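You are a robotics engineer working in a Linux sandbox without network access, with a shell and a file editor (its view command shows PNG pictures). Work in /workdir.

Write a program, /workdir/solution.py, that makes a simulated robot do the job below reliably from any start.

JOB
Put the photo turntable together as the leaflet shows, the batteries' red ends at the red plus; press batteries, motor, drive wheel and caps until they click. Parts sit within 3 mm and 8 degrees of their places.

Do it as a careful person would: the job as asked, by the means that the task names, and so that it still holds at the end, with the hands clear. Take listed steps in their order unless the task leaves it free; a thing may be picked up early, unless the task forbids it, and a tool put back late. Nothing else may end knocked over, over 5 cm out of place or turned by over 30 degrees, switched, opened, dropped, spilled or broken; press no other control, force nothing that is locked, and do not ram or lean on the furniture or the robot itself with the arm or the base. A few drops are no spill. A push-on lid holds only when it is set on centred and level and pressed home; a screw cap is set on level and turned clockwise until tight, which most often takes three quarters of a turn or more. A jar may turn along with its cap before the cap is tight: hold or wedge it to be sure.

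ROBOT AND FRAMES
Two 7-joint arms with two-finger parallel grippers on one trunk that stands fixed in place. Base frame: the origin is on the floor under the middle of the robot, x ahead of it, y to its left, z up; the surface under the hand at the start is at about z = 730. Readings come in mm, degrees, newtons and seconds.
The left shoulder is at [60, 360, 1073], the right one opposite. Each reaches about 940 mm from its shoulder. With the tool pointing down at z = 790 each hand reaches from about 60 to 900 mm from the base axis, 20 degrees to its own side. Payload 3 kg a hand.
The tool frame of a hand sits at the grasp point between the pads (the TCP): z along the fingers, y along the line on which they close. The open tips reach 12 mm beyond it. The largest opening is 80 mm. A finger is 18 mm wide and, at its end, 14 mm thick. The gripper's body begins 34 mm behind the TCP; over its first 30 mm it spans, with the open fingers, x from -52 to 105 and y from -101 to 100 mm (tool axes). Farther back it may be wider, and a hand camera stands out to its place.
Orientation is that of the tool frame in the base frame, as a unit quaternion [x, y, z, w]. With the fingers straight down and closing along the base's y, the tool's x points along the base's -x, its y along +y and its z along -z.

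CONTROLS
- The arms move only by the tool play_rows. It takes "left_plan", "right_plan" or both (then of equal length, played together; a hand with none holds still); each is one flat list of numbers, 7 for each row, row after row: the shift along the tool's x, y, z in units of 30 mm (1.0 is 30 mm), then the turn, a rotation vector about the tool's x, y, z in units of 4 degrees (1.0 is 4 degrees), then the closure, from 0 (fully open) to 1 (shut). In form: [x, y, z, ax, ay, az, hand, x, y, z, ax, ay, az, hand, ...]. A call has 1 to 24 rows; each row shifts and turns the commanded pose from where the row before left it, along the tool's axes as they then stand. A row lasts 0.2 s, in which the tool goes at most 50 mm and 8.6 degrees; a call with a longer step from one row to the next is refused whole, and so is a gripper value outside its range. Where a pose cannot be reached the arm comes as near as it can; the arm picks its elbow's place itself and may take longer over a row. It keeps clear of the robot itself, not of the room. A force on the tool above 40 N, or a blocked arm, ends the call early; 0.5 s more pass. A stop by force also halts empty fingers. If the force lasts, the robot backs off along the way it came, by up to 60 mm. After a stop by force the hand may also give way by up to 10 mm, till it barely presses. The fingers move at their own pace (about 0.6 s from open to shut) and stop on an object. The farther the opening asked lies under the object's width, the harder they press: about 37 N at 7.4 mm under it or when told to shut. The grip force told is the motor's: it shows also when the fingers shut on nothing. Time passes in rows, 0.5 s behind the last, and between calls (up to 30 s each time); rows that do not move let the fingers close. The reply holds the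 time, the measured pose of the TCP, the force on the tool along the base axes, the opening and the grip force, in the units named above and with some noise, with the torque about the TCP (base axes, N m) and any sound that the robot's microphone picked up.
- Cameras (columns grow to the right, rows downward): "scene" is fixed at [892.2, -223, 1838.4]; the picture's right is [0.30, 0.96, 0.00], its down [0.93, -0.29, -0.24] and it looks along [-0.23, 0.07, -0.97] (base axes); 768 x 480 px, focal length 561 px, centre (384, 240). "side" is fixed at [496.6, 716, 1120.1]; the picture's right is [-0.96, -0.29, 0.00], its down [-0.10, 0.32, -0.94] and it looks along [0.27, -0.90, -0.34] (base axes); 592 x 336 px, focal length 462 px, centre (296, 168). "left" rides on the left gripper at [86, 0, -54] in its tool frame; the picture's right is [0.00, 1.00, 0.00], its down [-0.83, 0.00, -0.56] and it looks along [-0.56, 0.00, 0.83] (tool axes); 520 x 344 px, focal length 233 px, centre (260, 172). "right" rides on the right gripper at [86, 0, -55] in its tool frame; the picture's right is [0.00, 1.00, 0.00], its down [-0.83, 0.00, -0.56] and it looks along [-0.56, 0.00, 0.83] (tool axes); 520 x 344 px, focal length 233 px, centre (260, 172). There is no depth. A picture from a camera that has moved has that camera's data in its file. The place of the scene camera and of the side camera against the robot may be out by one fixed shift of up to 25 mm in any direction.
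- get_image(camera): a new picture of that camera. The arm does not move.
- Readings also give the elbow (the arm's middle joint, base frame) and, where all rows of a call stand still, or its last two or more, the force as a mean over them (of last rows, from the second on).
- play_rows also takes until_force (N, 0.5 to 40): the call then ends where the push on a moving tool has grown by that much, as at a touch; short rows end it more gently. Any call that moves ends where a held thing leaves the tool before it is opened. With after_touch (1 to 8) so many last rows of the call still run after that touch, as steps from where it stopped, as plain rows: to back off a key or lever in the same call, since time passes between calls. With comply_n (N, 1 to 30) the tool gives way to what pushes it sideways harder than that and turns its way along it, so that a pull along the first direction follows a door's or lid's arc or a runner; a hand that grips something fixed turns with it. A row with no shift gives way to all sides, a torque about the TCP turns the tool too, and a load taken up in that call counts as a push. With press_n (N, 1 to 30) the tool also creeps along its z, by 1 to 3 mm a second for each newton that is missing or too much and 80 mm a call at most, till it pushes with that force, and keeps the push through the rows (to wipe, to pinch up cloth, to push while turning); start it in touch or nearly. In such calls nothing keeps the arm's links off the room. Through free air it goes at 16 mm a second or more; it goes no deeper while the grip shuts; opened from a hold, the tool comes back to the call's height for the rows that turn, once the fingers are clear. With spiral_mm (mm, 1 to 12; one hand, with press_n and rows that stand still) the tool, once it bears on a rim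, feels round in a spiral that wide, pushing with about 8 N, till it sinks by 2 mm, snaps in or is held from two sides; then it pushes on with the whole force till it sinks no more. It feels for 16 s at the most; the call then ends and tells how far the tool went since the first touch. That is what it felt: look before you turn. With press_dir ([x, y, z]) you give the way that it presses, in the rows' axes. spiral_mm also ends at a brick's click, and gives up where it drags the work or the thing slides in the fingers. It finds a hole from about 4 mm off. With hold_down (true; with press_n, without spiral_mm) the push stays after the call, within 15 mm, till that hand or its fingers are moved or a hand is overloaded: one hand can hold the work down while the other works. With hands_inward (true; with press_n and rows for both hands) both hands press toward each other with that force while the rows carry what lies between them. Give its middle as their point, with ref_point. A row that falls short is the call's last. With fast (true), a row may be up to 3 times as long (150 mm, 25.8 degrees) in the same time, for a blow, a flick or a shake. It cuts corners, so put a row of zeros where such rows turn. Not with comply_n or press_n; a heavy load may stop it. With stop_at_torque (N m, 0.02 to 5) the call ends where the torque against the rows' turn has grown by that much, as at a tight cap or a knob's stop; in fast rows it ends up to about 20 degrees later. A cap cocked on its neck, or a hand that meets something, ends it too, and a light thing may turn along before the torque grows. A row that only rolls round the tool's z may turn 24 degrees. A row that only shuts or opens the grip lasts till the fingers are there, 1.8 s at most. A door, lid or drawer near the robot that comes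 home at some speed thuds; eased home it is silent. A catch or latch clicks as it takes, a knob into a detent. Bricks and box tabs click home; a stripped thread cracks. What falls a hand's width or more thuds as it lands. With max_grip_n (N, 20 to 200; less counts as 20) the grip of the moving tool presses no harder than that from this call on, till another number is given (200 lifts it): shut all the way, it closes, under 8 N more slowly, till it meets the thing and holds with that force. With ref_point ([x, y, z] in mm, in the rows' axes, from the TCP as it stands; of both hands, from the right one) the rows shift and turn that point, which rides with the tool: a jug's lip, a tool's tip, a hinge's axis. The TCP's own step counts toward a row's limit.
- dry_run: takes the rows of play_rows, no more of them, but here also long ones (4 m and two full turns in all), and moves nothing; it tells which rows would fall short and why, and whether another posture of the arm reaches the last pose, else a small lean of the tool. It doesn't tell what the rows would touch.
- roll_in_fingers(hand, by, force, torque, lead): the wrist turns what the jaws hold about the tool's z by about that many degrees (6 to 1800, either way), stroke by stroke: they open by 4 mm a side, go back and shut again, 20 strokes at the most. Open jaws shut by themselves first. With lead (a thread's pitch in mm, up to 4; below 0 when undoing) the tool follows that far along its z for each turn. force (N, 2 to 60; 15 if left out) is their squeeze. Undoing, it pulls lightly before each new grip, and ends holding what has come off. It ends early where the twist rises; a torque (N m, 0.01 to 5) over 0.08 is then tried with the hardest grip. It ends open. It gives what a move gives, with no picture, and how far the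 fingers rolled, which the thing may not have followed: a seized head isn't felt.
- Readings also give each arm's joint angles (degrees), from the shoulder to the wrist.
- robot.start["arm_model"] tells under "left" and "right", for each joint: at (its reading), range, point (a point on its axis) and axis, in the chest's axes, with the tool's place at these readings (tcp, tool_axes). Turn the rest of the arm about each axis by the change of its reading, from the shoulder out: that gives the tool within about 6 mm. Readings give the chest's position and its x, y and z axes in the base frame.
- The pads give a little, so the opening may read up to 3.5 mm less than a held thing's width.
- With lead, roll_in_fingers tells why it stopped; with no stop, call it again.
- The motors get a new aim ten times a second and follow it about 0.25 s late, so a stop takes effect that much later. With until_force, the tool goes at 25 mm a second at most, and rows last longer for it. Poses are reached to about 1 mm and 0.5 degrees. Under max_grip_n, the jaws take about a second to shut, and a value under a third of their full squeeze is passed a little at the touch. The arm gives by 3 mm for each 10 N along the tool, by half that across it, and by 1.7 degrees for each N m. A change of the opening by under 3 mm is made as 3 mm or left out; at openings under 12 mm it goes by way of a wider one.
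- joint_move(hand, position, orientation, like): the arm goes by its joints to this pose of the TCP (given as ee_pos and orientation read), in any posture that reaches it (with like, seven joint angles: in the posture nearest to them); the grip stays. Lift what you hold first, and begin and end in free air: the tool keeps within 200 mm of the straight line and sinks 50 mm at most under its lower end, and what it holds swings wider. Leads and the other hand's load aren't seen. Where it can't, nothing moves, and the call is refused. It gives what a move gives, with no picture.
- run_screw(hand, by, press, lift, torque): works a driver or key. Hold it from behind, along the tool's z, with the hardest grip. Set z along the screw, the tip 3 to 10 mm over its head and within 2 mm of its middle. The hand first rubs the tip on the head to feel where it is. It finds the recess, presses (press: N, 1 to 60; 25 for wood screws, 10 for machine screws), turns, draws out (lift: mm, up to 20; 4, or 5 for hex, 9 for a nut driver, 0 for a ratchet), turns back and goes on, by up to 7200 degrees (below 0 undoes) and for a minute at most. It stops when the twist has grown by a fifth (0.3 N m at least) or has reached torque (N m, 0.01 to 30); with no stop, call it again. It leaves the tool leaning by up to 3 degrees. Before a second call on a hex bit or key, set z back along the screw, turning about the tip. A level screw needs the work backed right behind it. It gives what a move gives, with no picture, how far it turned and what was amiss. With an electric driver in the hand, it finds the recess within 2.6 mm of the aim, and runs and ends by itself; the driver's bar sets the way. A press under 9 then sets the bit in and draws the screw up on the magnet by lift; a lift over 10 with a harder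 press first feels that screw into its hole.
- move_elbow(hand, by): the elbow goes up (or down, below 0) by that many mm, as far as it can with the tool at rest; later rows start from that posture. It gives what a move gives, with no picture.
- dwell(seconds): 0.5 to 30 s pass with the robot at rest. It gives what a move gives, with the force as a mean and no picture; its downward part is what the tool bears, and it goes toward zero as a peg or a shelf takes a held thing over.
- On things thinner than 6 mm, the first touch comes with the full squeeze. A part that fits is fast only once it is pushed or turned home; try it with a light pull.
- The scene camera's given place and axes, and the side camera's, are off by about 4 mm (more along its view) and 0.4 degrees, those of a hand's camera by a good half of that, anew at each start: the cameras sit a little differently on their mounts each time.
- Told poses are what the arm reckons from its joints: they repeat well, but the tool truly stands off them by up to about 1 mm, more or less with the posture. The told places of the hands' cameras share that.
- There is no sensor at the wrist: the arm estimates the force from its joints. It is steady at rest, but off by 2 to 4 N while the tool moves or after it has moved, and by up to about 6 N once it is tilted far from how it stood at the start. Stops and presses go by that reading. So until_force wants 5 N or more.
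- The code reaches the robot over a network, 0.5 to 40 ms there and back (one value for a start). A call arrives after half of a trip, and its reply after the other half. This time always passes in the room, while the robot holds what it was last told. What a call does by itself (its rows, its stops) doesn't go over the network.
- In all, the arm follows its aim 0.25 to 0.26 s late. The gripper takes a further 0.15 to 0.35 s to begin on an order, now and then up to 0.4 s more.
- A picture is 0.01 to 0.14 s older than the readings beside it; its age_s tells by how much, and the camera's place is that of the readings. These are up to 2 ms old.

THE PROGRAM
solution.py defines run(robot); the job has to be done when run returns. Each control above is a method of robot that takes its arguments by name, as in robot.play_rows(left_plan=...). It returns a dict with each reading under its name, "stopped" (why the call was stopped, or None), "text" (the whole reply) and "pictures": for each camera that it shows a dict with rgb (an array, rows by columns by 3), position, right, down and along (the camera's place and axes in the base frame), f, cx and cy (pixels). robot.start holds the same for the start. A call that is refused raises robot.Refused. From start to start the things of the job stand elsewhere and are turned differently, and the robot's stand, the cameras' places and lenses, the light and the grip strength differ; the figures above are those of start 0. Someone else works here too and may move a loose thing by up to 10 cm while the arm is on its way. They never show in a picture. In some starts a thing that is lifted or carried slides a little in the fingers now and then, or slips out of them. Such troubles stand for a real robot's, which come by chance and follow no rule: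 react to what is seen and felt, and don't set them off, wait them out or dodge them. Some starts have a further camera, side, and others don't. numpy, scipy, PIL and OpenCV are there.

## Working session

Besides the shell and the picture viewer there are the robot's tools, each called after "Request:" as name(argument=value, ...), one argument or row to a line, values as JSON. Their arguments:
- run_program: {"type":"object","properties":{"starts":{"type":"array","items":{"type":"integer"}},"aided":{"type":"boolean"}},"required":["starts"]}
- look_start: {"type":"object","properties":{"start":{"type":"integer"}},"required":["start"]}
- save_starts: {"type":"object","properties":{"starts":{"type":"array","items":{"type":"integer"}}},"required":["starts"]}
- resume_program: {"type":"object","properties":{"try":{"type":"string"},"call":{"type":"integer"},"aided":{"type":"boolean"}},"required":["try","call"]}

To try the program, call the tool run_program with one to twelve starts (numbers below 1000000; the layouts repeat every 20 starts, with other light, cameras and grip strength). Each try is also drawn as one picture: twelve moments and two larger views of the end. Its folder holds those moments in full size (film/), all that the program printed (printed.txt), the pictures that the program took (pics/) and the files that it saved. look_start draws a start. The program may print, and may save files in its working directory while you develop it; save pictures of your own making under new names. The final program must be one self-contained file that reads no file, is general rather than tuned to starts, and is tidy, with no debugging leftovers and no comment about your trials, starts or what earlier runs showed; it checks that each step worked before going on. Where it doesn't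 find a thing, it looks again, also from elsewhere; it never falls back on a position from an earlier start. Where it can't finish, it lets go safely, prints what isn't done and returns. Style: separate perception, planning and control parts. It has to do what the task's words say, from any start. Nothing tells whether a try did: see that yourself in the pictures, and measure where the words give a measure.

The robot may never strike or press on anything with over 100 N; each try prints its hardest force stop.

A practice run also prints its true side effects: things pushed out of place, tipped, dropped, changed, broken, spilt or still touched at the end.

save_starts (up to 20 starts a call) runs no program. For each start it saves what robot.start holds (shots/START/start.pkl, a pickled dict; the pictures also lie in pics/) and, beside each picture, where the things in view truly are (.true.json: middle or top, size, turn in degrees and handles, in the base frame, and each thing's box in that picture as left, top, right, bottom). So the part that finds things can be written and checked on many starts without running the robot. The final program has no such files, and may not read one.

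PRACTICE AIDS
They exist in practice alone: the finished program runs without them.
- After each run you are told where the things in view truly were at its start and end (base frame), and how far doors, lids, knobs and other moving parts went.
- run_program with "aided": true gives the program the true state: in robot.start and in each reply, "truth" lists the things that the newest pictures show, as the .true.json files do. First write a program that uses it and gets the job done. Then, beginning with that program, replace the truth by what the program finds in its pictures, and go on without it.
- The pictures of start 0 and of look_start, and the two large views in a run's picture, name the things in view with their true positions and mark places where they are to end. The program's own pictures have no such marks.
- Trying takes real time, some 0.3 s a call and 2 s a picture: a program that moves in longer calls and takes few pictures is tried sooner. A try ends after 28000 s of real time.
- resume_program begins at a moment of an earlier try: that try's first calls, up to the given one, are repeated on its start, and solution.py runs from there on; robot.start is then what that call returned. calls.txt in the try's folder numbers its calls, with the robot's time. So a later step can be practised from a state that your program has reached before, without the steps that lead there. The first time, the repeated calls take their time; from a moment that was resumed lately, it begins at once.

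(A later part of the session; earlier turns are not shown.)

View /workdir/pics/m.png

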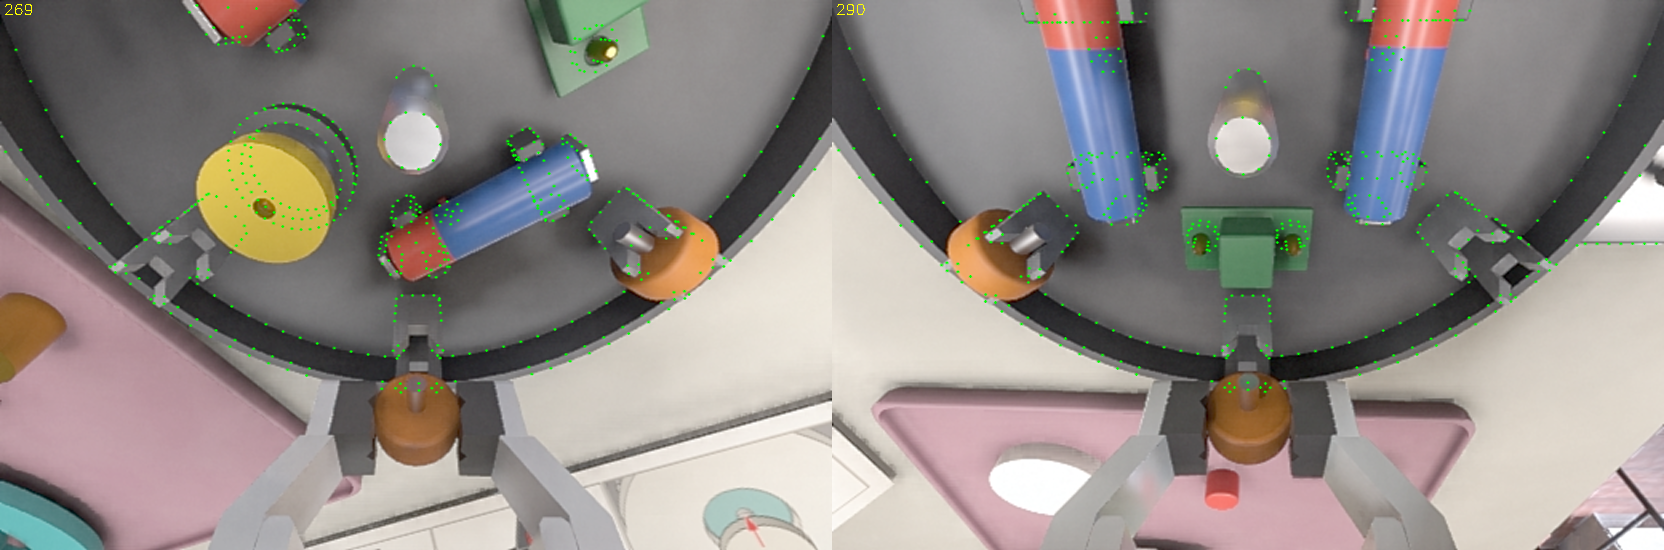

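```bash
cd /workdir; wc -l src/*.py dev/*; cat src/00_head.py src/10_kit.py
```

```text
   122 src/00_head.py
   291 src/10_kit.py
   437 src/20_perception.py
   183 src/30_planning.py
   101 src/40_control.py
   298 src/50_job.py
    11 dev/build.sh
    24 dev/ex1.py
    21 dev/ex2.py
    40 dev/ex3.py
    39 dev/ex4.py
    10 dev/fb2.py
    30 dev/fitbase.py
    41 dev/fp.py
   135 dev/geo.py
     3 dev/lg.sh
    58 dev/lib0.py
    10 dev/mont.py
    18 dev/ov.py
    10 dev/ovb.py
     7 dev/pm.py
    44 dev/reach_tmp.py
    12 dev/t_plan.py
    25 dev/t_survey.py
    71 dev/tail.py
    40 dev/tri.py
    26 dev/u.py
  2107 total
"""Assembles the photo turntable in the leaflet's order.

The right hand builds; the left hand brings over what lies beyond its reach.
Lengths are in mm, angles in degrees, and poses are 4x4 matrices in the base frame.
"""
import math
from dataclasses import dataclass, replace

import cv2
import numpy as np
from scipy.spatial.transform import Rotation


class Trouble(Exception):
    """A step did not work out."""


# ----------------------------------------------------------------------------
# Geometry
# ----------------------------------------------------------------------------

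UP = np.array([0.0, 0.0, 1.0])


def shift(x=0.0, y=0.0, z=0.0):
    pose = np.eye(4)
    pose[:3, 3] = x, y, z
    return pose


def turn(x=0.0, y=0.0, z=0.0):
    """The rotation with this rotation vector."""
    pose = np.eye(4)
    pose[:3, :3] = cv2.Rodrigues(np.radians([x, y, z]))[0]
    return pose


def inverse(pose):
    result = np.eye(4)
    result[:3, :3] = pose[:3, :3].T
    result[:3, 3] = -pose[:3, :3].T @ pose[:3, 3]
    return result


def apply(pose, points):
    return np.asarray(points, float) @ pose[:3, :3].T + pose[:3, 3]


def placed(pose, position):
    """The same orientation at another position."""
    result = pose.copy()
    result[:3, 3] = position
    return result


def above(pose, height):
    return shift(z=height) @ pose


def turned(pose, rotation):
    """The pose turned about its own origin by a rotation given in base axes."""
    return placed(rotation @ pose, pose[:3, 3])


def rotation_vector(pose):
    return Rotation.from_matrix(pose[:3, :3]).as_rotvec(degrees=True)


def swing(source, target):
    """The shortest rotation that takes one unit vector to another."""
    axis = np.cross(source, target)
    sine = np.linalg.norm(axis)
    if sine < 1e-9:
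        return np.eye(4) if source @ target > 0 else turn(x=180)
    return turn(*axis / sine * math.degrees(math.atan2(sine, source @ target)))


def angle_between(first, second):
    return math.degrees(math.atan2(np.linalg.norm(np.cross(first, second)), first @ second))


def bearing(vector):
    return math.degrees(math.atan2(vector[1], vector[0]))


def wrap(angle):
    return (angle + 180.0) % 360.0 - 180.0


def gap(first, second):
    """The level distance between two poses."""
    return float(np.linalg.norm(first[:2, 3] - second[:2, 3]))


def nearest_on(path, pose):
    """The pose on a path of poses that is nearest to the given one."""
    def between(start, end, share):
        step = inverse(start) @ end
        return start @ shift(*share * step[:3, 3]) @ turn(*share * rotation_vector(step))

    def distance(other):
        step = inverse(other) @ pose
        return np.linalg.norm(step[:3, 3]) + 0.1 * np.linalg.norm(rotation_vector(step))

    return min((between(start, end, share) for start, end in zip(path, path[1:]) for share in np.linspace(0, 1, 21)),
               key=distance)


FINGERS_DOWN = turn(y=180)


def hand_axes(heading, lean=0.0):
    """The tool pointing down, its camera facing `heading`, the tips swung that way by `lean`."""
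    return turn(z=heading) @ turn(y=-lean) @ FINGERS_DOWN


def heading_and_tilt(tool):
    """Splits a tool's orientation into its heading and the rotation vector of its tilt."""
    tilt = swing(-UP, tool[:3, 2])
    return bearing(-(inverse(tilt) @ tool)[:3, 0]), rotation_vector(tilt)


# ----------------------------------------------------------------------------
# The kit: shapes of the parts and their places on the turntable's base
# ----------------------------------------------------------------------------

TABLE = 730.0
TRAY_FLOOR = TABLE + 5
EDGE_SPACING = 2.5
SKIN = 0.15


def spread(low, high, spacing=EDGE_SPACING):
    count = max(1, round((high - low) / spacing))
    return low + (high - low) * (np.arange(count) + 0.5) / count


def slab_span(start, way, low, high):
    """The part of each ray that lies between two planes."""
    way = np.where(np.abs(way) < 1e-9, 1e-9, way)
    first, second = (low + SKIN - start) / way, (high - SKIN - start) / way
    return np.minimum(first, second), np.maximum(first, second)


def round_span(start, way, radius):
    """The part of each ray that lies within a radius of the z axis."""
    square = np.maximum((way[:, :2] ** 2).sum(1), 1e-9)
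    middle = -(start[:, :2] * way[:, :2]).sum(1) / square
    half = np.sqrt(np.maximum(middle ** 2 - ((start[:, :2] ** 2).sum(1) - radius ** 2) / square, 0.0))
    return middle - half, middle + half


class Tube:
    """A cylinder, perhaps bored, about the z axis of its frame.

    `edges` names those that show in a picture: t(op), b(ottom) and s(ides).
    """

    def __init__(self, radius, z, bore=0.0, frame=None, colour=None, edges="tbs"):
        self.radius, self.z, self.bore, self.colour, self.edges = radius, z, bore, colour, edges
        self.frame = np.eye(4) if frame is None else frame

    def creases(self):
        for name, height in zip("bt", self.z):
            for radius in (self.radius, self.bore):
                if name in self.edges and radius > 0:
                    angles = spread(0, 2 * np.pi, min(0.7, max(0.07, EDGE_SPACING / radius)))
                    cos, sin = np.cos(angles), np.sin(angles)
                    yield np.c_[radius * cos, radius * sin, 0 * cos + height], np.c_[-sin, cos, 0 * cos]

    def outlines(self, eye):
        distance = math.hypot(eye[0], eye[1])
        if "s" in self.edges and distance > self.radius:
            heights = spread(*self.z)
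            for sign in (-1, 1):
                angle = math.atan2(eye[1], eye[0]) + sign * math.acos(self.radius / distance)
                foot = self.radius * np.array([math.cos(angle), math.sin(angle), 0.0])
                yield foot + np.outer(heights, UP), np.tile(UP, (len(heights), 1))

    def core(self):
        angles = np.linspace(0, 2 * np.pi, 8, endpoint=False)
        radius = (self.radius + self.bore) / 2
        return np.array([[radius * math.cos(a), radius * math.sin(a), np.interp(t, (0, 1), self.z)]
                         for a in angles for t in (0.35, 0.8)])

    def hides(self, start, way):
        near, far = slab_span(start[:, 2], way[:, 2], *self.z)
        enter, leave = round_span(start, way, self.radius - SKIN)
        near, far = np.maximum(np.maximum(near, enter), 0.0), np.minimum(np.minimum(far, leave), 1.0)
        if not self.bore:
            return near < far
        enter, leave = round_span(start, way, self.bore + SKIN)
        return (near < far) & ~((enter <= near) & (far <= leave))

    def excess(self, points):
        """How far the points lie beyond its bounds, radially and along z."""
        radial = np.hypot(points[:, 0], points[:, 1])
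        radial = np.maximum(radial - self.radius, self.bore - radial if self.bore else -np.inf)
        return np.c_[radial, np.maximum(self.z[0] - points[:, 2], points[:, 2] - self.z[1])]


class Block:
    """A box along the axes of its frame; `edges` as for a tube."""

    def __init__(self, x, y, z, frame=None, colour=None, edges="tbs"):
        self.bounds, self.colour, self.edges = np.sort([x, y, z], axis=1).astype(float), colour, edges
        self.frame = np.eye(4) if frame is None else frame

    def creases(self):
        for along in range(3):
            steps = spread(*self.bounds[along], 1.4 * EDGE_SPACING)
            first, second = [axis for axis in range(3) if axis != along]
            for i, j in ((0, 0), (0, 1), (1, 0), (1, 1)):
                if ("s" if along == 2 else "bt"[j]) in self.edges and np.ptp(self.bounds[along]) > 2.5:
                    points = np.zeros((len(steps), 3))
                    points[:, along], points[:, first] = steps, self.bounds[first, i]
                    points[:, second] = self.bounds[second, j]
                    yield points, np.tile(np.eye(3)[along], (len(steps), 1))

    def outlines(self, eye):
        return ()

    def core(self):
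        shares = np.array([[a, b, c] for a in (0.3, 0.7) for b in (0.3, 0.7) for c in (0.3, 0.7)])
        return self.bounds[:, 0] + shares * np.ptp(self.bounds, axis=1)

    def hides(self, start, way):
        near, far = slab_span(start, way, self.bounds[:, 0], self.bounds[:, 1])
        return np.maximum(near.max(1), 0.0) < np.minimum(far.min(1), 1.0)

    def excess(self, points):
        return np.maximum(self.bounds[:, 0] - points, points - self.bounds[:, 1])


class Shape:
    """A rigid thing made of tubes and blocks."""

    def __init__(self, *solids):
        self.solids = [(solid, inverse(solid.frame)) for solid in solids]
        self.creases = [(apply(solid.frame, points), tangents @ solid.frame[:3, :3].T)
                        for solid in solids for points, tangents in solid.creases()]

    def edges(self, eye):
        """Points on the edges that an eye at this place sees, and the edges' directions."""
        found = self.creases + [(apply(solid.frame, points), tangents @ solid.frame[:3, :3].T)
                                for solid, back in self.solids
                                for points, tangents in solid.outlines(apply(back, eye))]
        points, tangents = (np.vstack(column) for column in zip(*found))
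        seen = ~self.hides(eye, points)
        return points[seen], tangents[seen]

    def colours(self, eye):
        """For each coloured solid, its colour and points that show it to this eye."""
        for solid, _ in self.solids:
            if solid.colour:
                points = apply(solid.frame, solid.core())
                yield solid.colour, points[~self.hides(eye, points, but=solid.colour)]

    def hides(self, eye, points, but=""):
        hidden = np.zeros(len(points), bool)
        for solid, back in self.solids:
            if solid.colour != but:
                start = apply(back, points)
                hidden |= solid.hides(start, apply(back, eye) - start)
        return hidden

    def distance(self, points):
        """The least distance of any of the points from the shape; below 0 if one is inside."""
        least = np.inf
        for solid, back in self.solids:
            excess = solid.excess(apply(back, points))
            least = min(least, (np.linalg.norm(np.maximum(excess, 0), axis=1) + np.minimum(excess.max(1), 0)).min())
        return least


def finger_shape(opening):
    """The two fingers in the tool frame, a little oversize."""
    inner = opening / 2
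    return Shape(*[Block((-10.5, 10.5), (side * inner, side * (inner + thickness)), z, edges="")
                   for side in (-1, 1) for thickness, z in ((16, (-9, 13.5)), (28, (-45, -9)))])


def bump_shape(opening):
    """Whatever stops the finger tips from going lower, in the tool frame."""
    return Shape(*[Block((-9, 9), (side * opening / 2, side * (opening / 2 + 14)), (10, 35), edges="")
                   for side in (-1, 1)])


def rim_shape(length, width):
    """The rim of a tray, about its middle on the table."""
    walls = [(length / 2, width / 2, angle) for angle in (0, 180)] + [(width / 2, length / 2, angle) for angle in (90, 270)]
    return Shape(*[Block((far - 6, far), (-wide, wide), (0, 11), frame=turn(z=angle), edges="")
                   for far, wide, angle in walls])


ALONG_X = turn(y=90)
BATTERY_BAYS = (32, -32)
FORKS = (30, 330, 90, 270, 150, 210)
BASE_RIM = (Tube(94, (0, 23.8), bore=90.2, edges="tb"), Tube(90.2, (0, 12), colour="dark", edges="t"))


def base_shape():
    """The base: origin under the spindle, x away from the panel."""
    solids = [*BASE_RIM, Tube(5, (12, 55), edges="bs"), Tube(3.8, (55, 58), edges="t"),
              Tube(15.5, (12, 17.8), bore=12.35, frame=shift(y=-36), edges="tb"),
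              Block((-134.8, -92.5), (-41.6, 41.6), (0, 11.8))]
    for side in (-1, 1):
        solids += [Tube(4.4, (12, 14.9), frame=shift(13 * side, 38), edges="tb"),
                   Tube(1.95, (14.9, 21.5), frame=shift(13 * side, 38), edges="s"),
                   Tube(2.8, (11.8, 20.5), frame=shift(-112, 21 * side), edges="s"),
                   Block((-5, 5), (-1.2, 1.2), (11, 12.2), frame=shift(32 * side, -7.9), edges="t"),
                   Block((-1.2, 1.2), (-5, 5), (11, 12.2), frame=shift(32 * side, -7.9), edges="t")]
        for end in (-1, 1):
            clip = shift(32 * side, 17 * end)
            solids += [Block((-7.7, 7.7), (-2.9, 2.9), (12, 15.5), frame=clip, edges="tb"),
                       Block((7.7, 10.5), (-2.9, 2.9), (12, 23.3), frame=clip),
                       Block((-7.7, -10.5), (-2.9, 2.9), (12, 23.3), frame=clip),
                       Block((-4, 4), (26 * end, 28 * end), (12, 25.6), frame=shift(32 * side))]
    for angle in FORKS:
        for radius in (63, 79):
            fork = turn(z=angle) @ shift(radius)
            solids += [Block((-2, 2), (-7, 7), (12, 26.4), frame=fork, edges="bs"),
                       Block((-2, 2), (4, 7), (26.4, 34.9), frame=fork, edges="t"),
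                       Block((-2, 2), (-4, -7), (26.4, 34.9), frame=fork, edges="t")]
    return Shape(*solids)


@dataclass(eq=False)
class Grip:
    """A way to take a part, in the part's frame."""
    point: tuple                 # between the finger tips
    width: float
    spin: float = 0.0            # the fingers close along y, turned by this about z
    margins: tuple = (6, 3.5)    # between the part and each open finger, best first


@dataclass(eq=False)
class Kind:
    """A kind of part. Its frame has z up when it is assembled."""
    name: str
    shape: Shape
    colour: str
    radius: float          # of its footprint
    grips: tuple = ()      # the first one is for building it in
    period: float = 0.0    # the turn about z that leaves it the same; 0 if round
    lying: bool = False    # a cylinder about x, which may roll
    rest: float = 0.0      # height of its origin over the surface it lies on
    stand: float = 0.0     # how much higher the tray's rails hold it
    outline: Shape = None  # a round stand-in that is quicker to search for


BASE = Kind("base", base_shape(), "dark", 94, period=360, outline=Shape(*BASE_RIM))
BATTERY = Kind("battery", Shape(Tube(7, (-24.8, 9.8), frame=ALONG_X, colour="blue"),
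                                Tube(7, (9.8, 23.3), frame=ALONG_X, colour="red", edges="ts")),
               "blue", 26, (Grip((0, 0, -3.5), 14), Grip((0, 0, -3.5), 49.5, 90)), period=360, lying=True, rest=7.2)
MOTOR = Kind("motor", Shape(Tube(11.9, (0, 17.7), colour="steel"), Tube(1.9, (17.7, 25), edges="sb")),
             "steel", 12, (Grip((2.5, 0, 7.5), 24),))
BOARD = Kind("circuit board", Shape(Block((-10, 10), (-18, 18), (0, 1.8), colour="green"),
                                    Block((-7.8, 7.8), (-6.8, 6.8), (1.8, 13.6), colour="green", edges="ts"),
                                    Tube(2.5, (1.3, 1.8), frame=shift(y=13), edges="t"),
                                    Tube(2.5, (1.3, 1.8), frame=shift(y=-13), edges="t")),
             "green", 21, (Grip((0, 0, 8), 14), Grip((0, 0, 7), 16, 90)), period=180)
DRIVE_WHEEL = Kind("drive wheel", Shape(Tube(13.2, (0, 8), bore=2.0, colour="yellow")),
                   "yellow", 13.2, (Grip((0, 0, 2), 26.4),))
ROLLER = Kind("roller", Shape(Tube(10.8, (-4.8, 4.8), frame=ALONG_X, colour="orange"),
                              Tube(2.5, (-13, 13), frame=ALONG_X)),
              "orange", 14, (Grip((0, 0, -6), 22), Grip((0, 0, 3.5), 10, 90)),
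              period=180, lying=True, rest=10.9, stand=0.5)
BUSH = Kind("brass bush", Shape(Tube(11, (0, 21.8), bore=5.3, colour="brass")), "brass", 11, (Grip((0, 0, 14), 22),))
BEARING = Kind("thrust bearing", Shape(Tube(16, (0, 6), bore=5.3, colour="steel")),
               "steel", 16, (Grip((0, 0, 1.2), 32),), stand=6)
RED_CAP = Kind("red cap", Shape(Tube(8.9, (0, 12), colour="red")), "red", 9, (Grip((0, 0, 4), 18),))
GREY_CAP = Kind("grey cap", Shape(Tube(11.9, (0, 12.4), colour="pale")), "pale", 12, (Grip((0, 0, 4), 24),))
CARRIER_DISCS = (Tube(82, (8, 15.8), bore=50.2, colour="teal"), Tube(29, (8, 19.5), edges="bs", colour="teal"),
                 Tube(28.1, (19.5, 20.9), bore=5.2, edges="t", colour="teal"))
CARRIER = Kind("carrier wheel",
               Shape(*CARRIER_DISCS, *[Block((28, 51), (-7.1, 7.1), (8, 15.7), frame=turn(z=angle), colour="teal")
                                       for angle in (0, 120, 240)]),
               "teal", 82, (Grip((3, 0, 10), 58, margins=(3.5,)),), period=120, outline=Shape(*CARRIER_DISCS))
RING = Kind("platter ring", Shape(Tube(88, (0, 14), bore=30, colour="pale")),
            "pale", 88, (Grip((0, 58.3, 6), 59),), stand=7)
CENTRE_CAP = Kind("centre cap", Shape(Tube(29, (0, 8.9), colour="pale")),
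                  "pale", 29, (Grip((0, 0, 4), 58), Grip((0, 0, 1.5), 58)))
PARTS = (BATTERY, MOTOR, BOARD, DRIVE_WHEEL, ROLLER, BUSH, BEARING, RED_CAP, GREY_CAP, CARRIER, RING, CENTRE_CAP)




@dataclass(eq=False)
class Step:
    """One part and its seat in the base's frame."""
    kind: Kind
    seat: np.ndarray
    entry: float          # how far above its seat the part meets what guides it
    release: float = 0.0  # how far above its seat the fingers let it go
    clicks: bool = False


def leaflet(plus_sides):
    """The steps in the leaflet's order; `plus_sides` tell on which side of y each battery's plus lies."""
    return [*[Step(BATTERY, shift(x, 0, 23.2) @ turn(z=90 * side), 10, clicks=True)
              for x, side in zip(BATTERY_BAYS, plus_sides)],
            Step(MOTOR, shift(0, -36, 12), 6, clicks=True),
            Step(BOARD, shift(0, 38, 15) @ turn(z=90), 7.5, release=1),
            Step(DRIVE_WHEEL, shift(0, -36, 30), 8, clicks=True),
            *[Step(ROLLER, turn(z=angle) @ shift(71, 0, 29), 13, release=0.5) for angle in FORKS],
            Step(BUSH, shift(z=12), 46, release=3),
            Step(BEARING, shift(z=34), 24, release=0.5),
            Step(RED_CAP, shift(-112, -21, 12), 9.5, clicks=True),
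            Step(GREY_CAP, shift(-112, 21, 12), 9.5, clicks=True),
            Step(CARRIER, shift(z=32), 18, release=0.5),
            Step(RING, shift(z=48), 5, release=0.5),
            Step(CENTRE_CAP, shift(z=53), 9, release=6.5, clicks=True)]
```

```bash
cd /workdir; cat src/20_perception.py
```

```text
# ----------------------------------------------------------------------------
# Perception
# ----------------------------------------------------------------------------

# Hue range, saturation range and brightness range (as a share of the table's) of each colour.
COLOURS = {
    "red": ((-18, 13), (0.52, 1.0), (0.12, 9)), "orange": ((10, 36), (0.55, 1.0), (0.15, 9)),
    "brass": ((12, 62), (0.3, 1.0), (0.08, 9)), "yellow": ((36, 68), (0.35, 1.0), (0.2, 9)),
    "green": ((85, 162), (0.2, 1.0), (0.08, 9)), "teal": ((162, 200), (0.3, 1.0), (0.08, 9)),
    "blue": ((205, 250), (0.35, 1.0), (0.1, 9)), "pink": ((-55, -3), (0.17, 0.58), (0.15, 9)),
    "pale": ((0, 359.9), (0.0, 0.17), (0.4, 9)), "steel": ((0, 359.9), (0.0, 0.26), (0.2, 9)),
    "dark": ((0, 359.9), (0.0, 0.3), (0.0, 0.8)),
}
EDGE_NOISE = 0.6


def camera_pose(picture):
    pose = shift(*picture["position"])
    axes = np.column_stack([picture["right"], picture["down"], picture["along"]])
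    pose[:3, :3] = Rotation.from_matrix(axes).as_matrix()
    return pose


def table_colour(picture):
    """The colour of the bare table in a picture of the whole work place."""
    pixels = picture["rgb"][:picture["rgb"].shape[0] * 2 // 3].reshape(-1, 3).astype(float)
    high, low = pixels.max(1), pixels.min(1)
    plain = (high - low < 0.26 * high) & (pixels[:, 1] >= pixels[:, 2]) & (high > np.median(high)) & (high < 250)
    return np.median(pixels[plain] if plain.any() else pixels, axis=0)


@dataclass
class Camera:
    """A hand's camera: its pose in the tool frame, and the colour in which it shows the bare table."""
    mount: np.ndarray
    white: np.ndarray


class View:
    """A picture, with the camera's place and the things known to block its sight."""

    def __init__(self, picture, camera, tool, opening):
        self.camera, self.tool = camera, tool
        self.raw = picture, opening  # DEV
        self.focal, self.centre = picture["f"], np.array([picture["cx"], picture["cy"]])
        self.size = np.array(picture["rgb"].shape[1::-1])
        self.blockers = [(finger_shape(opening), tool)]
        self.rgb = cv2.GaussianBlur(picture["rgb"].astype(np.float32), (0, 0), 0.5)
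        self.tones = 255.0 * (self.rgb / 255.0) ** 0.7
        self.hsv = cv2.cvtColor(self.rgb / camera.white.astype(np.float32), cv2.COLOR_RGB2HSV)
        self.masks = {}
        self.grain, self.directions = self.edge_directions()

    @property
    def pose(self):
        return self.tool @ self.camera.mount

    @property
    def eye(self):
        return self.pose[:3, 3]

    def edge_directions(self):
        """The picture's grain, and per pixel the doubled angle of its edge as a vector of length up to 1."""
        across, down = (cv2.Sobel(self.tones, cv2.CV_32F, *axis, scale=0.125) for axis in ((1, 0), (0, 1)))
        xx, yy, xy = (cv2.GaussianBlur(m.sum(2), (0, 0), 0.8) for m in (across ** 2, down ** 2, across * down))
        grain = math.sqrt(np.percentile(xx + yy, 35))
        return grain, np.dstack([xx - yy, 2 * xy]) / (xx + yy + (2.5 + 1.5 * grain) ** 2)[..., None]

    def mask(self, colour):
        if colour not in self.masks:
            (first, last), saturation, value = COLOURS[colour]
            self.masks[colour] = (((self.hsv[..., 0] - first) % 360 <= last - first)
                                  & (self.hsv[..., 1] >= saturation[0]) & (self.hsv[..., 1] <= saturation[1])
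                                  & (self.hsv[..., 2] >= value[0]) & (self.hsv[..., 2] <= value[1]))
        return self.masks[colour]

    def project(self, points):
        local = apply(inverse(self.pose), points)
        return self.centre + self.focal * local[..., :2] / np.maximum(local[..., 2:], 1.0)

    def inside(self, pixels, margin=3):
        return ((pixels >= margin) & (pixels < self.size - margin)).all(-1)

    def sample(self, image, pixels):
        columns, rows = np.moveaxis(np.clip(pixels, 0, self.size - 1).astype(int), -1, 0)
        return image[rows, columns]

    def sees(self, points, blockers=()):
        seen = self.inside(self.project(points))
        for shape, pose in (*self.blockers, *blockers):
            back = inverse(pose)
            seen &= ~shape.hides(apply(back, self.eye), apply(back, points))
        return seen

    def edges(self, shape, pose, blockers=()):
        """The shape's edge points and directions that show in this picture, in the shape's frame."""
        points, tangents = shape.edges(apply(inverse(pose), self.eye))
        rays = apply(pose, points) - self.eye
        across = np.linalg.norm(np.cross(rays, tangents @ pose[:3, :3].T), axis=1) > 0.25 * np.linalg.norm(rays, axis=1)
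        seen = across & self.sees(apply(pose, points), blockers)
        return points[seen], tangents[seen]

    def normals(self, points, tangents):
        step = self.project(points + 0.1 * tangents) - self.project(points)
        return np.c_[step[:, 1], -step[:, 0]] / (np.linalg.norm(step, axis=1, keepdims=True) + 1e-9)

    def nearest_edges(self, pixels, normals, reach):
        """For each pixel, how far along its normal the picture's edge lies, and how far to trust that."""
        offsets = np.arange(-reach - 1.0, reach + 1.01, 0.5)
        profile = 0.0
        for aside in (-1, 0, 1):
            spots = pixels + aside * normals[:, ::-1] * (-1, 1) - 0.5
            grid = (spots[:, None] + offsets[:, None] * normals[:, None]).astype(np.float32)
            profile = profile + cv2.remap(self.tones, grid, None, cv2.INTER_LINEAR,
                                          borderMode=cv2.BORDER_REPLICATE) / 3
        slope = np.linalg.norm(profile[:, 2:] - profile[:, :-2], axis=2)
        before, here, after, offsets = slope[:, :-2], slope[:, 1:-1], slope[:, 2:], offsets[2:-2]
        merit = ((here >= before) & (here > after)) * np.sqrt(here) * np.exp(-(offsets / reach) ** 2)
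        best = np.arange(len(pixels)), merit.argmax(1)
        bend = np.minimum(before[best] - 2 * here[best] + after[best], -1e-6)
        found = (merit[best] > 0) & (here[best] > 2.0 + self.grain)
        offset = offsets[best[1]] + 0.25 * (before[best] - after[best]) / bend
        return np.where(found, offset, 0.0), found * np.minimum(here[best] / 25.0, 1.0)

    def measure(self, points, tangents, reach):
        """Edge misfits in pixels, their weights, and their rates of change as the points move."""
        pixels, normals = self.project(points), self.normals(points, tangents)
        offsets, weights = self.nearest_edges(pixels, normals, reach)
        depth = apply(inverse(self.pose), points)[:, 2:]
        rates = np.c_[self.focal * normals, -((pixels - self.centre) * normals).sum(1)] / depth
        return -offsets, weights, rates @ self.pose[:3, :3].T


def robust_step(rates, misfits, weights, spreads, offsets, scale):
    """The change of the unknowns that best removes the misfits, keeping each near its prior."""
    prior = 1.0 / np.asarray(spreads, float) ** 2
    step = np.zeros(len(prior))
    for _ in range(6):
        trust = weights / (1.0 + ((misfits + rates @ step) / scale) ** 2) / EDGE_NOISE ** 2
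        step = -np.linalg.solve((rates.T * trust) @ rates + np.diag(prior),
                                rates.T @ (trust * misfits) + prior * offsets)
    return step


def motion_rates(points, rates, frame):
    """How misfits change as the points shift along and turn about the axes of a frame."""
    return np.c_[rates @ frame[:3, :3], np.radians(np.cross(points - frame[:3, 3], rates)) @ frame[:3, :3]]


def fit(shape, pose, views, spreads, axes=None, blockers=(), reaches=(5, 3, 2, 1.5)):
    """Moves a shape onto its edges in the views.

    `spreads` tell how far it may be off along and about the `axes` (by default the base frame's).
    """
    axes = np.eye(4) if axes is None else axes
    moved = np.zeros(6)
    for index, reach in enumerate(reaches):
        if index % 2 == 0:
            edges = [(view, *view.edges(shape, pose, blockers)) for view in views]
        frame, rows = placed(axes, pose[:3, 3]), []
        for view, points, tangents in edges:
            if len(points):
                points = apply(pose, points)
                misfits, weights, rates = view.measure(points, tangents @ pose[:3, :3].T, reach)
                rows.append((motion_rates(points, rates, frame), misfits, weights))
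        if not rows:
            break
        step = robust_step(*map(np.concatenate, zip(*rows)), spreads, moved, 0.3 * reach)
        moved += step
        pose = frame @ shift(*step[:3]) @ turn(*step[3:]) @ inverse(frame) @ pose
    return pose


def calibrate(camera, shape, pose, views, spreads):
    """Finds how the camera sits on the hand from views of one thing; returns that thing's pose."""
    count = len(views)
    spreads = np.r_[spreads, [3.0] * 3, [0.3] * 3, [0.04] * 3 * count]
    moved = np.zeros(len(spreads))
    for reach in (7, 6, 4, 3, 2, 1.5, 1.5):
        rows = []
        for index, view in enumerate(views):
            own = slice(12 + 3 * index, 15 + 3 * index)
            points, tangents = view.edges(shape, pose)
            if len(points):
                points = apply(pose, points) + moved[own]
                misfits, weights, rates = view.measure(points, tangents @ pose[:3, :3].T, reach)
                block = np.zeros((len(points), len(spreads)))
                block[:, :6] = motion_rates(points, rates, shift(*pose[:3, 3]))
                block[:, 6:12], block[:, own] = -motion_rates(points, rates, view.pose), rates
                rows.append((block, misfits, weights))
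        step = robust_step(*map(np.concatenate, zip(*rows)), spreads, moved, 0.3 * reach)
        moved += step
        pose = shift(*step[:3]) @ turned(pose, turn(*step[3:6]))
        camera.mount = camera.mount @ shift(*step[6:9]) @ turn(*step[9:12])
    return pose


def likeness(shape, pose, view, blockers=()):
    """From 0 to 1, how well the picture shows the shape at this pose: edges and colours together."""
    points, tangents = view.edges(shape, pose, blockers)
    if len(points) < 8:
        return 0.0
    points, tangents = apply(pose, points), tangents @ pose[:3, :3].T
    misfits, weights, _ = view.measure(points, tangents, 2.5)
    normals = view.normals(points, tangents)
    aligned = (view.sample(view.directions, view.project(points)) * doubled(normals)).sum(1)
    edges = np.mean((weights > 0) * np.exp(-(misfits / 1.2) ** 2) * np.clip(2 * aligned, 0, 1))
    shares = []
    for colour, probes in shape.colours(apply(inverse(pose), view.eye)):
        probes = apply(pose, probes)
        probes = probes[view.sees(probes, blockers)]
        shares += list(view.sample(view.mask(colour), view.project(probes)))
    return float(edges * (np.mean(shares) if shares else 1.0))


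def doubled(normals):
    return np.c_[normals[:, 0] ** 2 - normals[:, 1] ** 2, 2 * normals[:, 0] * normals[:, 1]]


def sweep(shape, pose, view, shifts, blockers=()):
    """A rough likeness of the shape for each of these shifts of its pose."""
    eye = apply(inverse(pose), view.eye)
    points, tangents = view.edges(shape, pose, blockers)
    if len(points) < 8:
        return np.zeros(len(shifts))
    keep = np.linspace(0, len(points) - 1, min(len(points), 150)).astype(int)
    points, tangents = apply(pose, points[keep]), tangents[keep] @ pose[:3, :3].T
    pixels = view.project(points + shifts[:, None])
    aligned = (view.sample(view.directions, pixels) * doubled(view.normals(points, tangents))).sum(2)
    shares = [view.sample(view.mask(colour), view.project(apply(pose, probes) + shifts[:, None]))
              for colour, probes in shape.colours(eye)]
    shares = np.hstack(shares) if shares else np.zeros((len(shifts), 0))
    return (aligned * view.inside(pixels)).mean(1) * (shares.mean(1) if shares.size else 1.0)


def level_grid(half, step):
    ticks = np.arange(-half, half + 1e-6, step)
    return np.array([[x, y, 0.0] for x in ticks for y in ticks])


def pixel_size(view, pose):
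    return (apply(inverse(view.pose), pose[:3, 3])[2]) / view.focal


def track(kind, pose, view, span, spin=0.0, blockers=()):
    """The pose within `span` mm and `spin` degrees of the given one at which a thing shows best."""
    step = max(1.5 * pixel_size(view, pose), span / 14.0)
    shifts = level_grid(span, step) if span else np.zeros((1, 3))
    turn_step = min(15.0, math.degrees(2 * step / kind.radius))
    count = round(spin / turn_step) if kind.period else 0
    best = (-1.0, pose)
    for angle in np.arange(-count, count + 1) * turn_step:
        trial = turned(pose, turn(z=angle))
        scores = sweep(kind.shape, trial, view, shifts, blockers)
        if scores.max() > best[0]:
            best = (scores.max(), shift(*shifts[scores.argmax()]) @ trial)
    return best[1]


@dataclass(eq=False)
class Sighting:
    kind: Kind
    pose: np.ndarray
    likeness: float


def search(kind, view, centres, attitude, blockers=()):
    """Sightings of a kind of thing, in one attitude but at any turn, among places on a level grid."""
    shape = kind.outline or kind.shape
    probe = next(points for colour, points in shape.colours(np.array([0.0, 0.0, 500.0])) if len(points))
    for offset in (apply(attitude, probe)[::5] if shape is not kind.shape or not kind.period else [attitude[:3, 3]]):
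        pixels = view.project(centres + offset)
        near_colour = cv2.dilate(view.mask(kind.colour).astype(np.uint8), np.ones((3, 3)))
        centres = centres[view.inside(pixels) & (view.sample(near_colour, pixels) > 0)]
    angles = np.arange(0, kind.period, 15.0) if kind.period and not kind.outline else [0.0]
    tiles = np.floor(centres[:, :2] / 60.0).astype(int) @ (1000, 1)
    peaks = []
    for tile in np.unique(tiles):
        spots = centres[tiles == tile]
        middle = spots.mean(0)
        for angle in angles:
            pose = shift(*middle) @ turn(z=angle) @ attitude
            scores = sweep(shape, pose, view, spots - middle, blockers)
            for index in np.argsort(-scores)[:12]:
                if scores[index] > 0.2:
                    peaks.append((scores[index], shift(*spots[index] - middle) @ pose))
    sightings, tried = [], []
    for _, pose in sorted(peaks, key=lambda peak: -peak[0]):
        if len(tried) < 10 and all(gap(pose, other) > 0.8 * kind.radius for other in tried):
            tried.append(pose)
            if kind.outline:
                pose = fit(shape, pose, [view], (5, 5, 4, 0.01, 0.01, 0.01), blockers=blockers)
                pose = track(kind, pose, view, 0.0, kind.period / 2, blockers)
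            spreads = (5, 5, 3, 0.01, 0.01, 10 if kind.period else 0.01)
            pose = fit(kind.shape, pose, [view], spreads, blockers=blockers, reaches=(3, 2, 1.5))
            sightings.append(Sighting(kind, pose, likeness(kind.shape, pose, view, blockers)))
    return sightings




LEVEL = 0.01        # a spread that holds an angle fixed
WORTH_A_LOOK = 0.3  # likeness from afar
CONVINCING = 0.4    # likeness from close by


def refine(kind, pose, views, blockers=(), height=3.0):
    """The pose of a thing that lies about here; broad things may lie a little aslant."""
    tilt = 3.0 if kind in (RING, CARRIER) else LEVEL
    spreads = (4, 4, height, tilt, tilt, 8 if kind.period else LEVEL)
    return fit(kind.shape, pose, views, spreads, blockers=blockers, reaches=(4, 3, 2, 1.5))


def refine_resting(kind, pose, views, blockers=()):
    """As `refine`, but a level thing close to the table, the tray or its rails is taken to rest there."""
    pose = refine(kind, pose, views, blockers)
    level = min((TABLE, TRAY_FLOOR, TRAY_FLOOR + kind.stand), key=lambda z: abs(z + kind.rest - pose[2, 3])) + kind.rest
    if len(views) < 2 or abs(level - pose[2, 3]) > 2.2 or angle_between(pose[:3, 2], UP) > 1.5:
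        return pose
    log('   free z', pose[2, 3] - level)  # DEV
    return refine(kind, placed(pose, (*pose[:2, 3], level)), views, blockers, 0.02)


def places_in_view(view, height, step=2.5):
    """A level grid of the places that a view shows well."""
    centres = level_grid(340, step) + (view.eye[0] + 120, view.eye[1], height)
    pixels = view.project(centres)
    steep = np.linalg.norm((centres - view.eye)[:, :2], axis=1) < 1.6 * (view.eye[2] - height)
    return centres[view.inside(pixels) & steep]


class Bench:
    """What is known of the work place: the base, the parts built in, and the loose parts."""

    def __init__(self):
        self.base = None
        self.built = []
        self.loose = []
        self.rims = []   # of the trays, as (shape, pose)
        self.bumps = []  # unknown things that the fingers have met, as (shape, pose)

    def turntable(self):
        """The base and the parts on it, as (shape, pose)."""
        return [(BASE.shape, self.base)] + [(step.kind.shape, self.base @ step.seat) for step in self.built]

    def obstacles(self, but=None):
        return self.turntable() + [(part.kind.shape, part.pose) for part in self.loose if part is not but]

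    def in_the_way(self, part):
        return self.obstacles(but=part) + self.rims + self.bumps

    def best(self, kind):
        return max((part for part in self.loose if part.kind is kind), key=lambda part: part.likeness, default=None)

    def forget(self, part):
        self.loose = [other for other in self.loose if other is not part]

    def on_base(self, pose):
        x, y, _ = apply(inverse(self.base), pose[:3, 3])
        return math.hypot(x, y) < BASE.radius or (-135 < x < 0 and abs(y) < 42)

    def note(self, sightings):
        """Adds sightings; where two claim one place, the more convincing one stays."""
        kept = []
        for part in sorted(self.loose + sightings, key=lambda part: -part.likeness):
            if part.likeness >= WORTH_A_LOOK and all(
                    gap(part.pose, other.pose) > 0.95 * max(part.kind.radius, other.kind.radius) for other in kept):
                kept.append(part)
        self.loose = kept

    def scan(self, view, kinds):
        """Notes the loose parts of these kinds that a view shows."""
        centres = places_in_view(view, TRAY_FLOOR)
        self.note([part for kind in kinds for part in search(kind, view, centres, shift(z=kind.rest))
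                   if not self.on_base(part.pose)])

    def find_base(self, view):
        sightings = search(BASE, view, places_in_view(view, TABLE), np.eye(4))
        best = max(sightings, key=lambda sighting: sighting.likeness, default=None)
        if best is None or best.likeness < WORTH_A_LOOK:
            return False
        self.base = placed(best.pose, (*best.pose[:2, 3], TABLE))
        return True

    def follow_base(self, view, blockers=(), span=6.0):
        """Brings the base's pose up to date; False if the view does not show it about where it was."""
        blockers = [*blockers, *self.turntable()[1:]]
        pose = track(BASE, self.base, view, span, span / 2, blockers)
        pose = fit(BASE.shape, pose, [view], (3, 3, 0.3, LEVEL, LEVEL, 3), blockers=blockers, reaches=(3, 2, 1.5, 1.5))
        score = likeness(BASE.shape, pose, view, blockers)
        log('base', pose[:3, 3], bearing(pose[:3, 0]), score)  # DEV
        mark('base', view, BASE, pose)  # DEV
        if score >= WORTH_A_LOOK:
            self.base = placed(pose, (*pose[:2, 3], TABLE))
        return score >= WORTH_A_LOOK

    def plus_sides(self, views):
        """For each battery bay, the side of the base's y on which the red plus is."""
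        def redness(x, side):
            marks = apply(self.base @ shift(x, 8 * side, 12), level_grid(4, 1.0))
            return sum(view.sample(view.mask("red"), view.project(marks))[view.sees(marks)].sum() for view in views)
        return [max((-1, 1), key=lambda side: redness(x, side)) for x in BATTERY_BAYS]


def tray_rims(views, step=2.0):
    """The rims of the trays that the views show, as (shape, pose)."""
    grid = level_grid(600, step) + (*np.mean([view.eye[:2] for view in views], axis=0), TABLE)
    pink = np.zeros(len(grid), bool)
    for view in views:
        foot, top = view.project(grid), view.project(grid + 10 * UP)
        pink |= view.inside(foot) & view.sample(view.mask("pink"), foot) & view.sample(view.mask("pink"), top)
    cells = pink.reshape(round(math.sqrt(len(grid))), -1).astype(np.uint8)
    count, labels, stats, _ = cv2.connectedComponentsWithStats(cv2.morphologyEx(cells, cv2.MORPH_OPEN, np.ones((5, 5))))
    rims = []
    for label in range(1, count):
        if stats[label, cv2.CC_STAT_AREA] * step ** 2 > 150 ** 2:
            (x, y), (length, width), angle = cv2.minAreaRect(grid[labels.ravel() == label, :2].astype(np.float32))
            rims.append((rim_shape(length + step, width + step), shift(x, y, TABLE) @ turn(z=angle)))
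            log('tray', x, y, length, width, angle)  # DEV
    return rims


def bare_places(view, step=5.0):
    """Places on the bare table or tray: their positions, and how far the bare patch reaches round each."""
    strong = np.linalg.norm(view.directions, axis=2) > 0.3
    table = view.mask("pale") & (np.abs(view.hsv[..., 2] - 1.0) < 0.45)
    grid = level_grid(300, step) + (view.eye[0] + 120, view.eye[1], TABLE)
    count = round(math.sqrt(len(grid)))
    positions, reaches = [], []
    for surface, height in ((table, TABLE), (view.mask("pink"), TRAY_FLOOR)):
        grid[:, 2] = height
        bare = cv2.erode((surface & ~strong).astype(np.uint8), np.ones((2, 2)))
        cells = (view.sample(bare, view.project(grid)) & view.sees(grid)).reshape(count, count).astype(np.uint8)
        reach = step * cv2.distanceTransform(np.pad(cells, 1), cv2.DIST_L2, 5)[1:-1, 1:-1].ravel()
        positions.append(grid[reach > 0])
        reaches.append(reach[reach > 0])
    return np.vstack(positions), np.concatenate(reaches)
```

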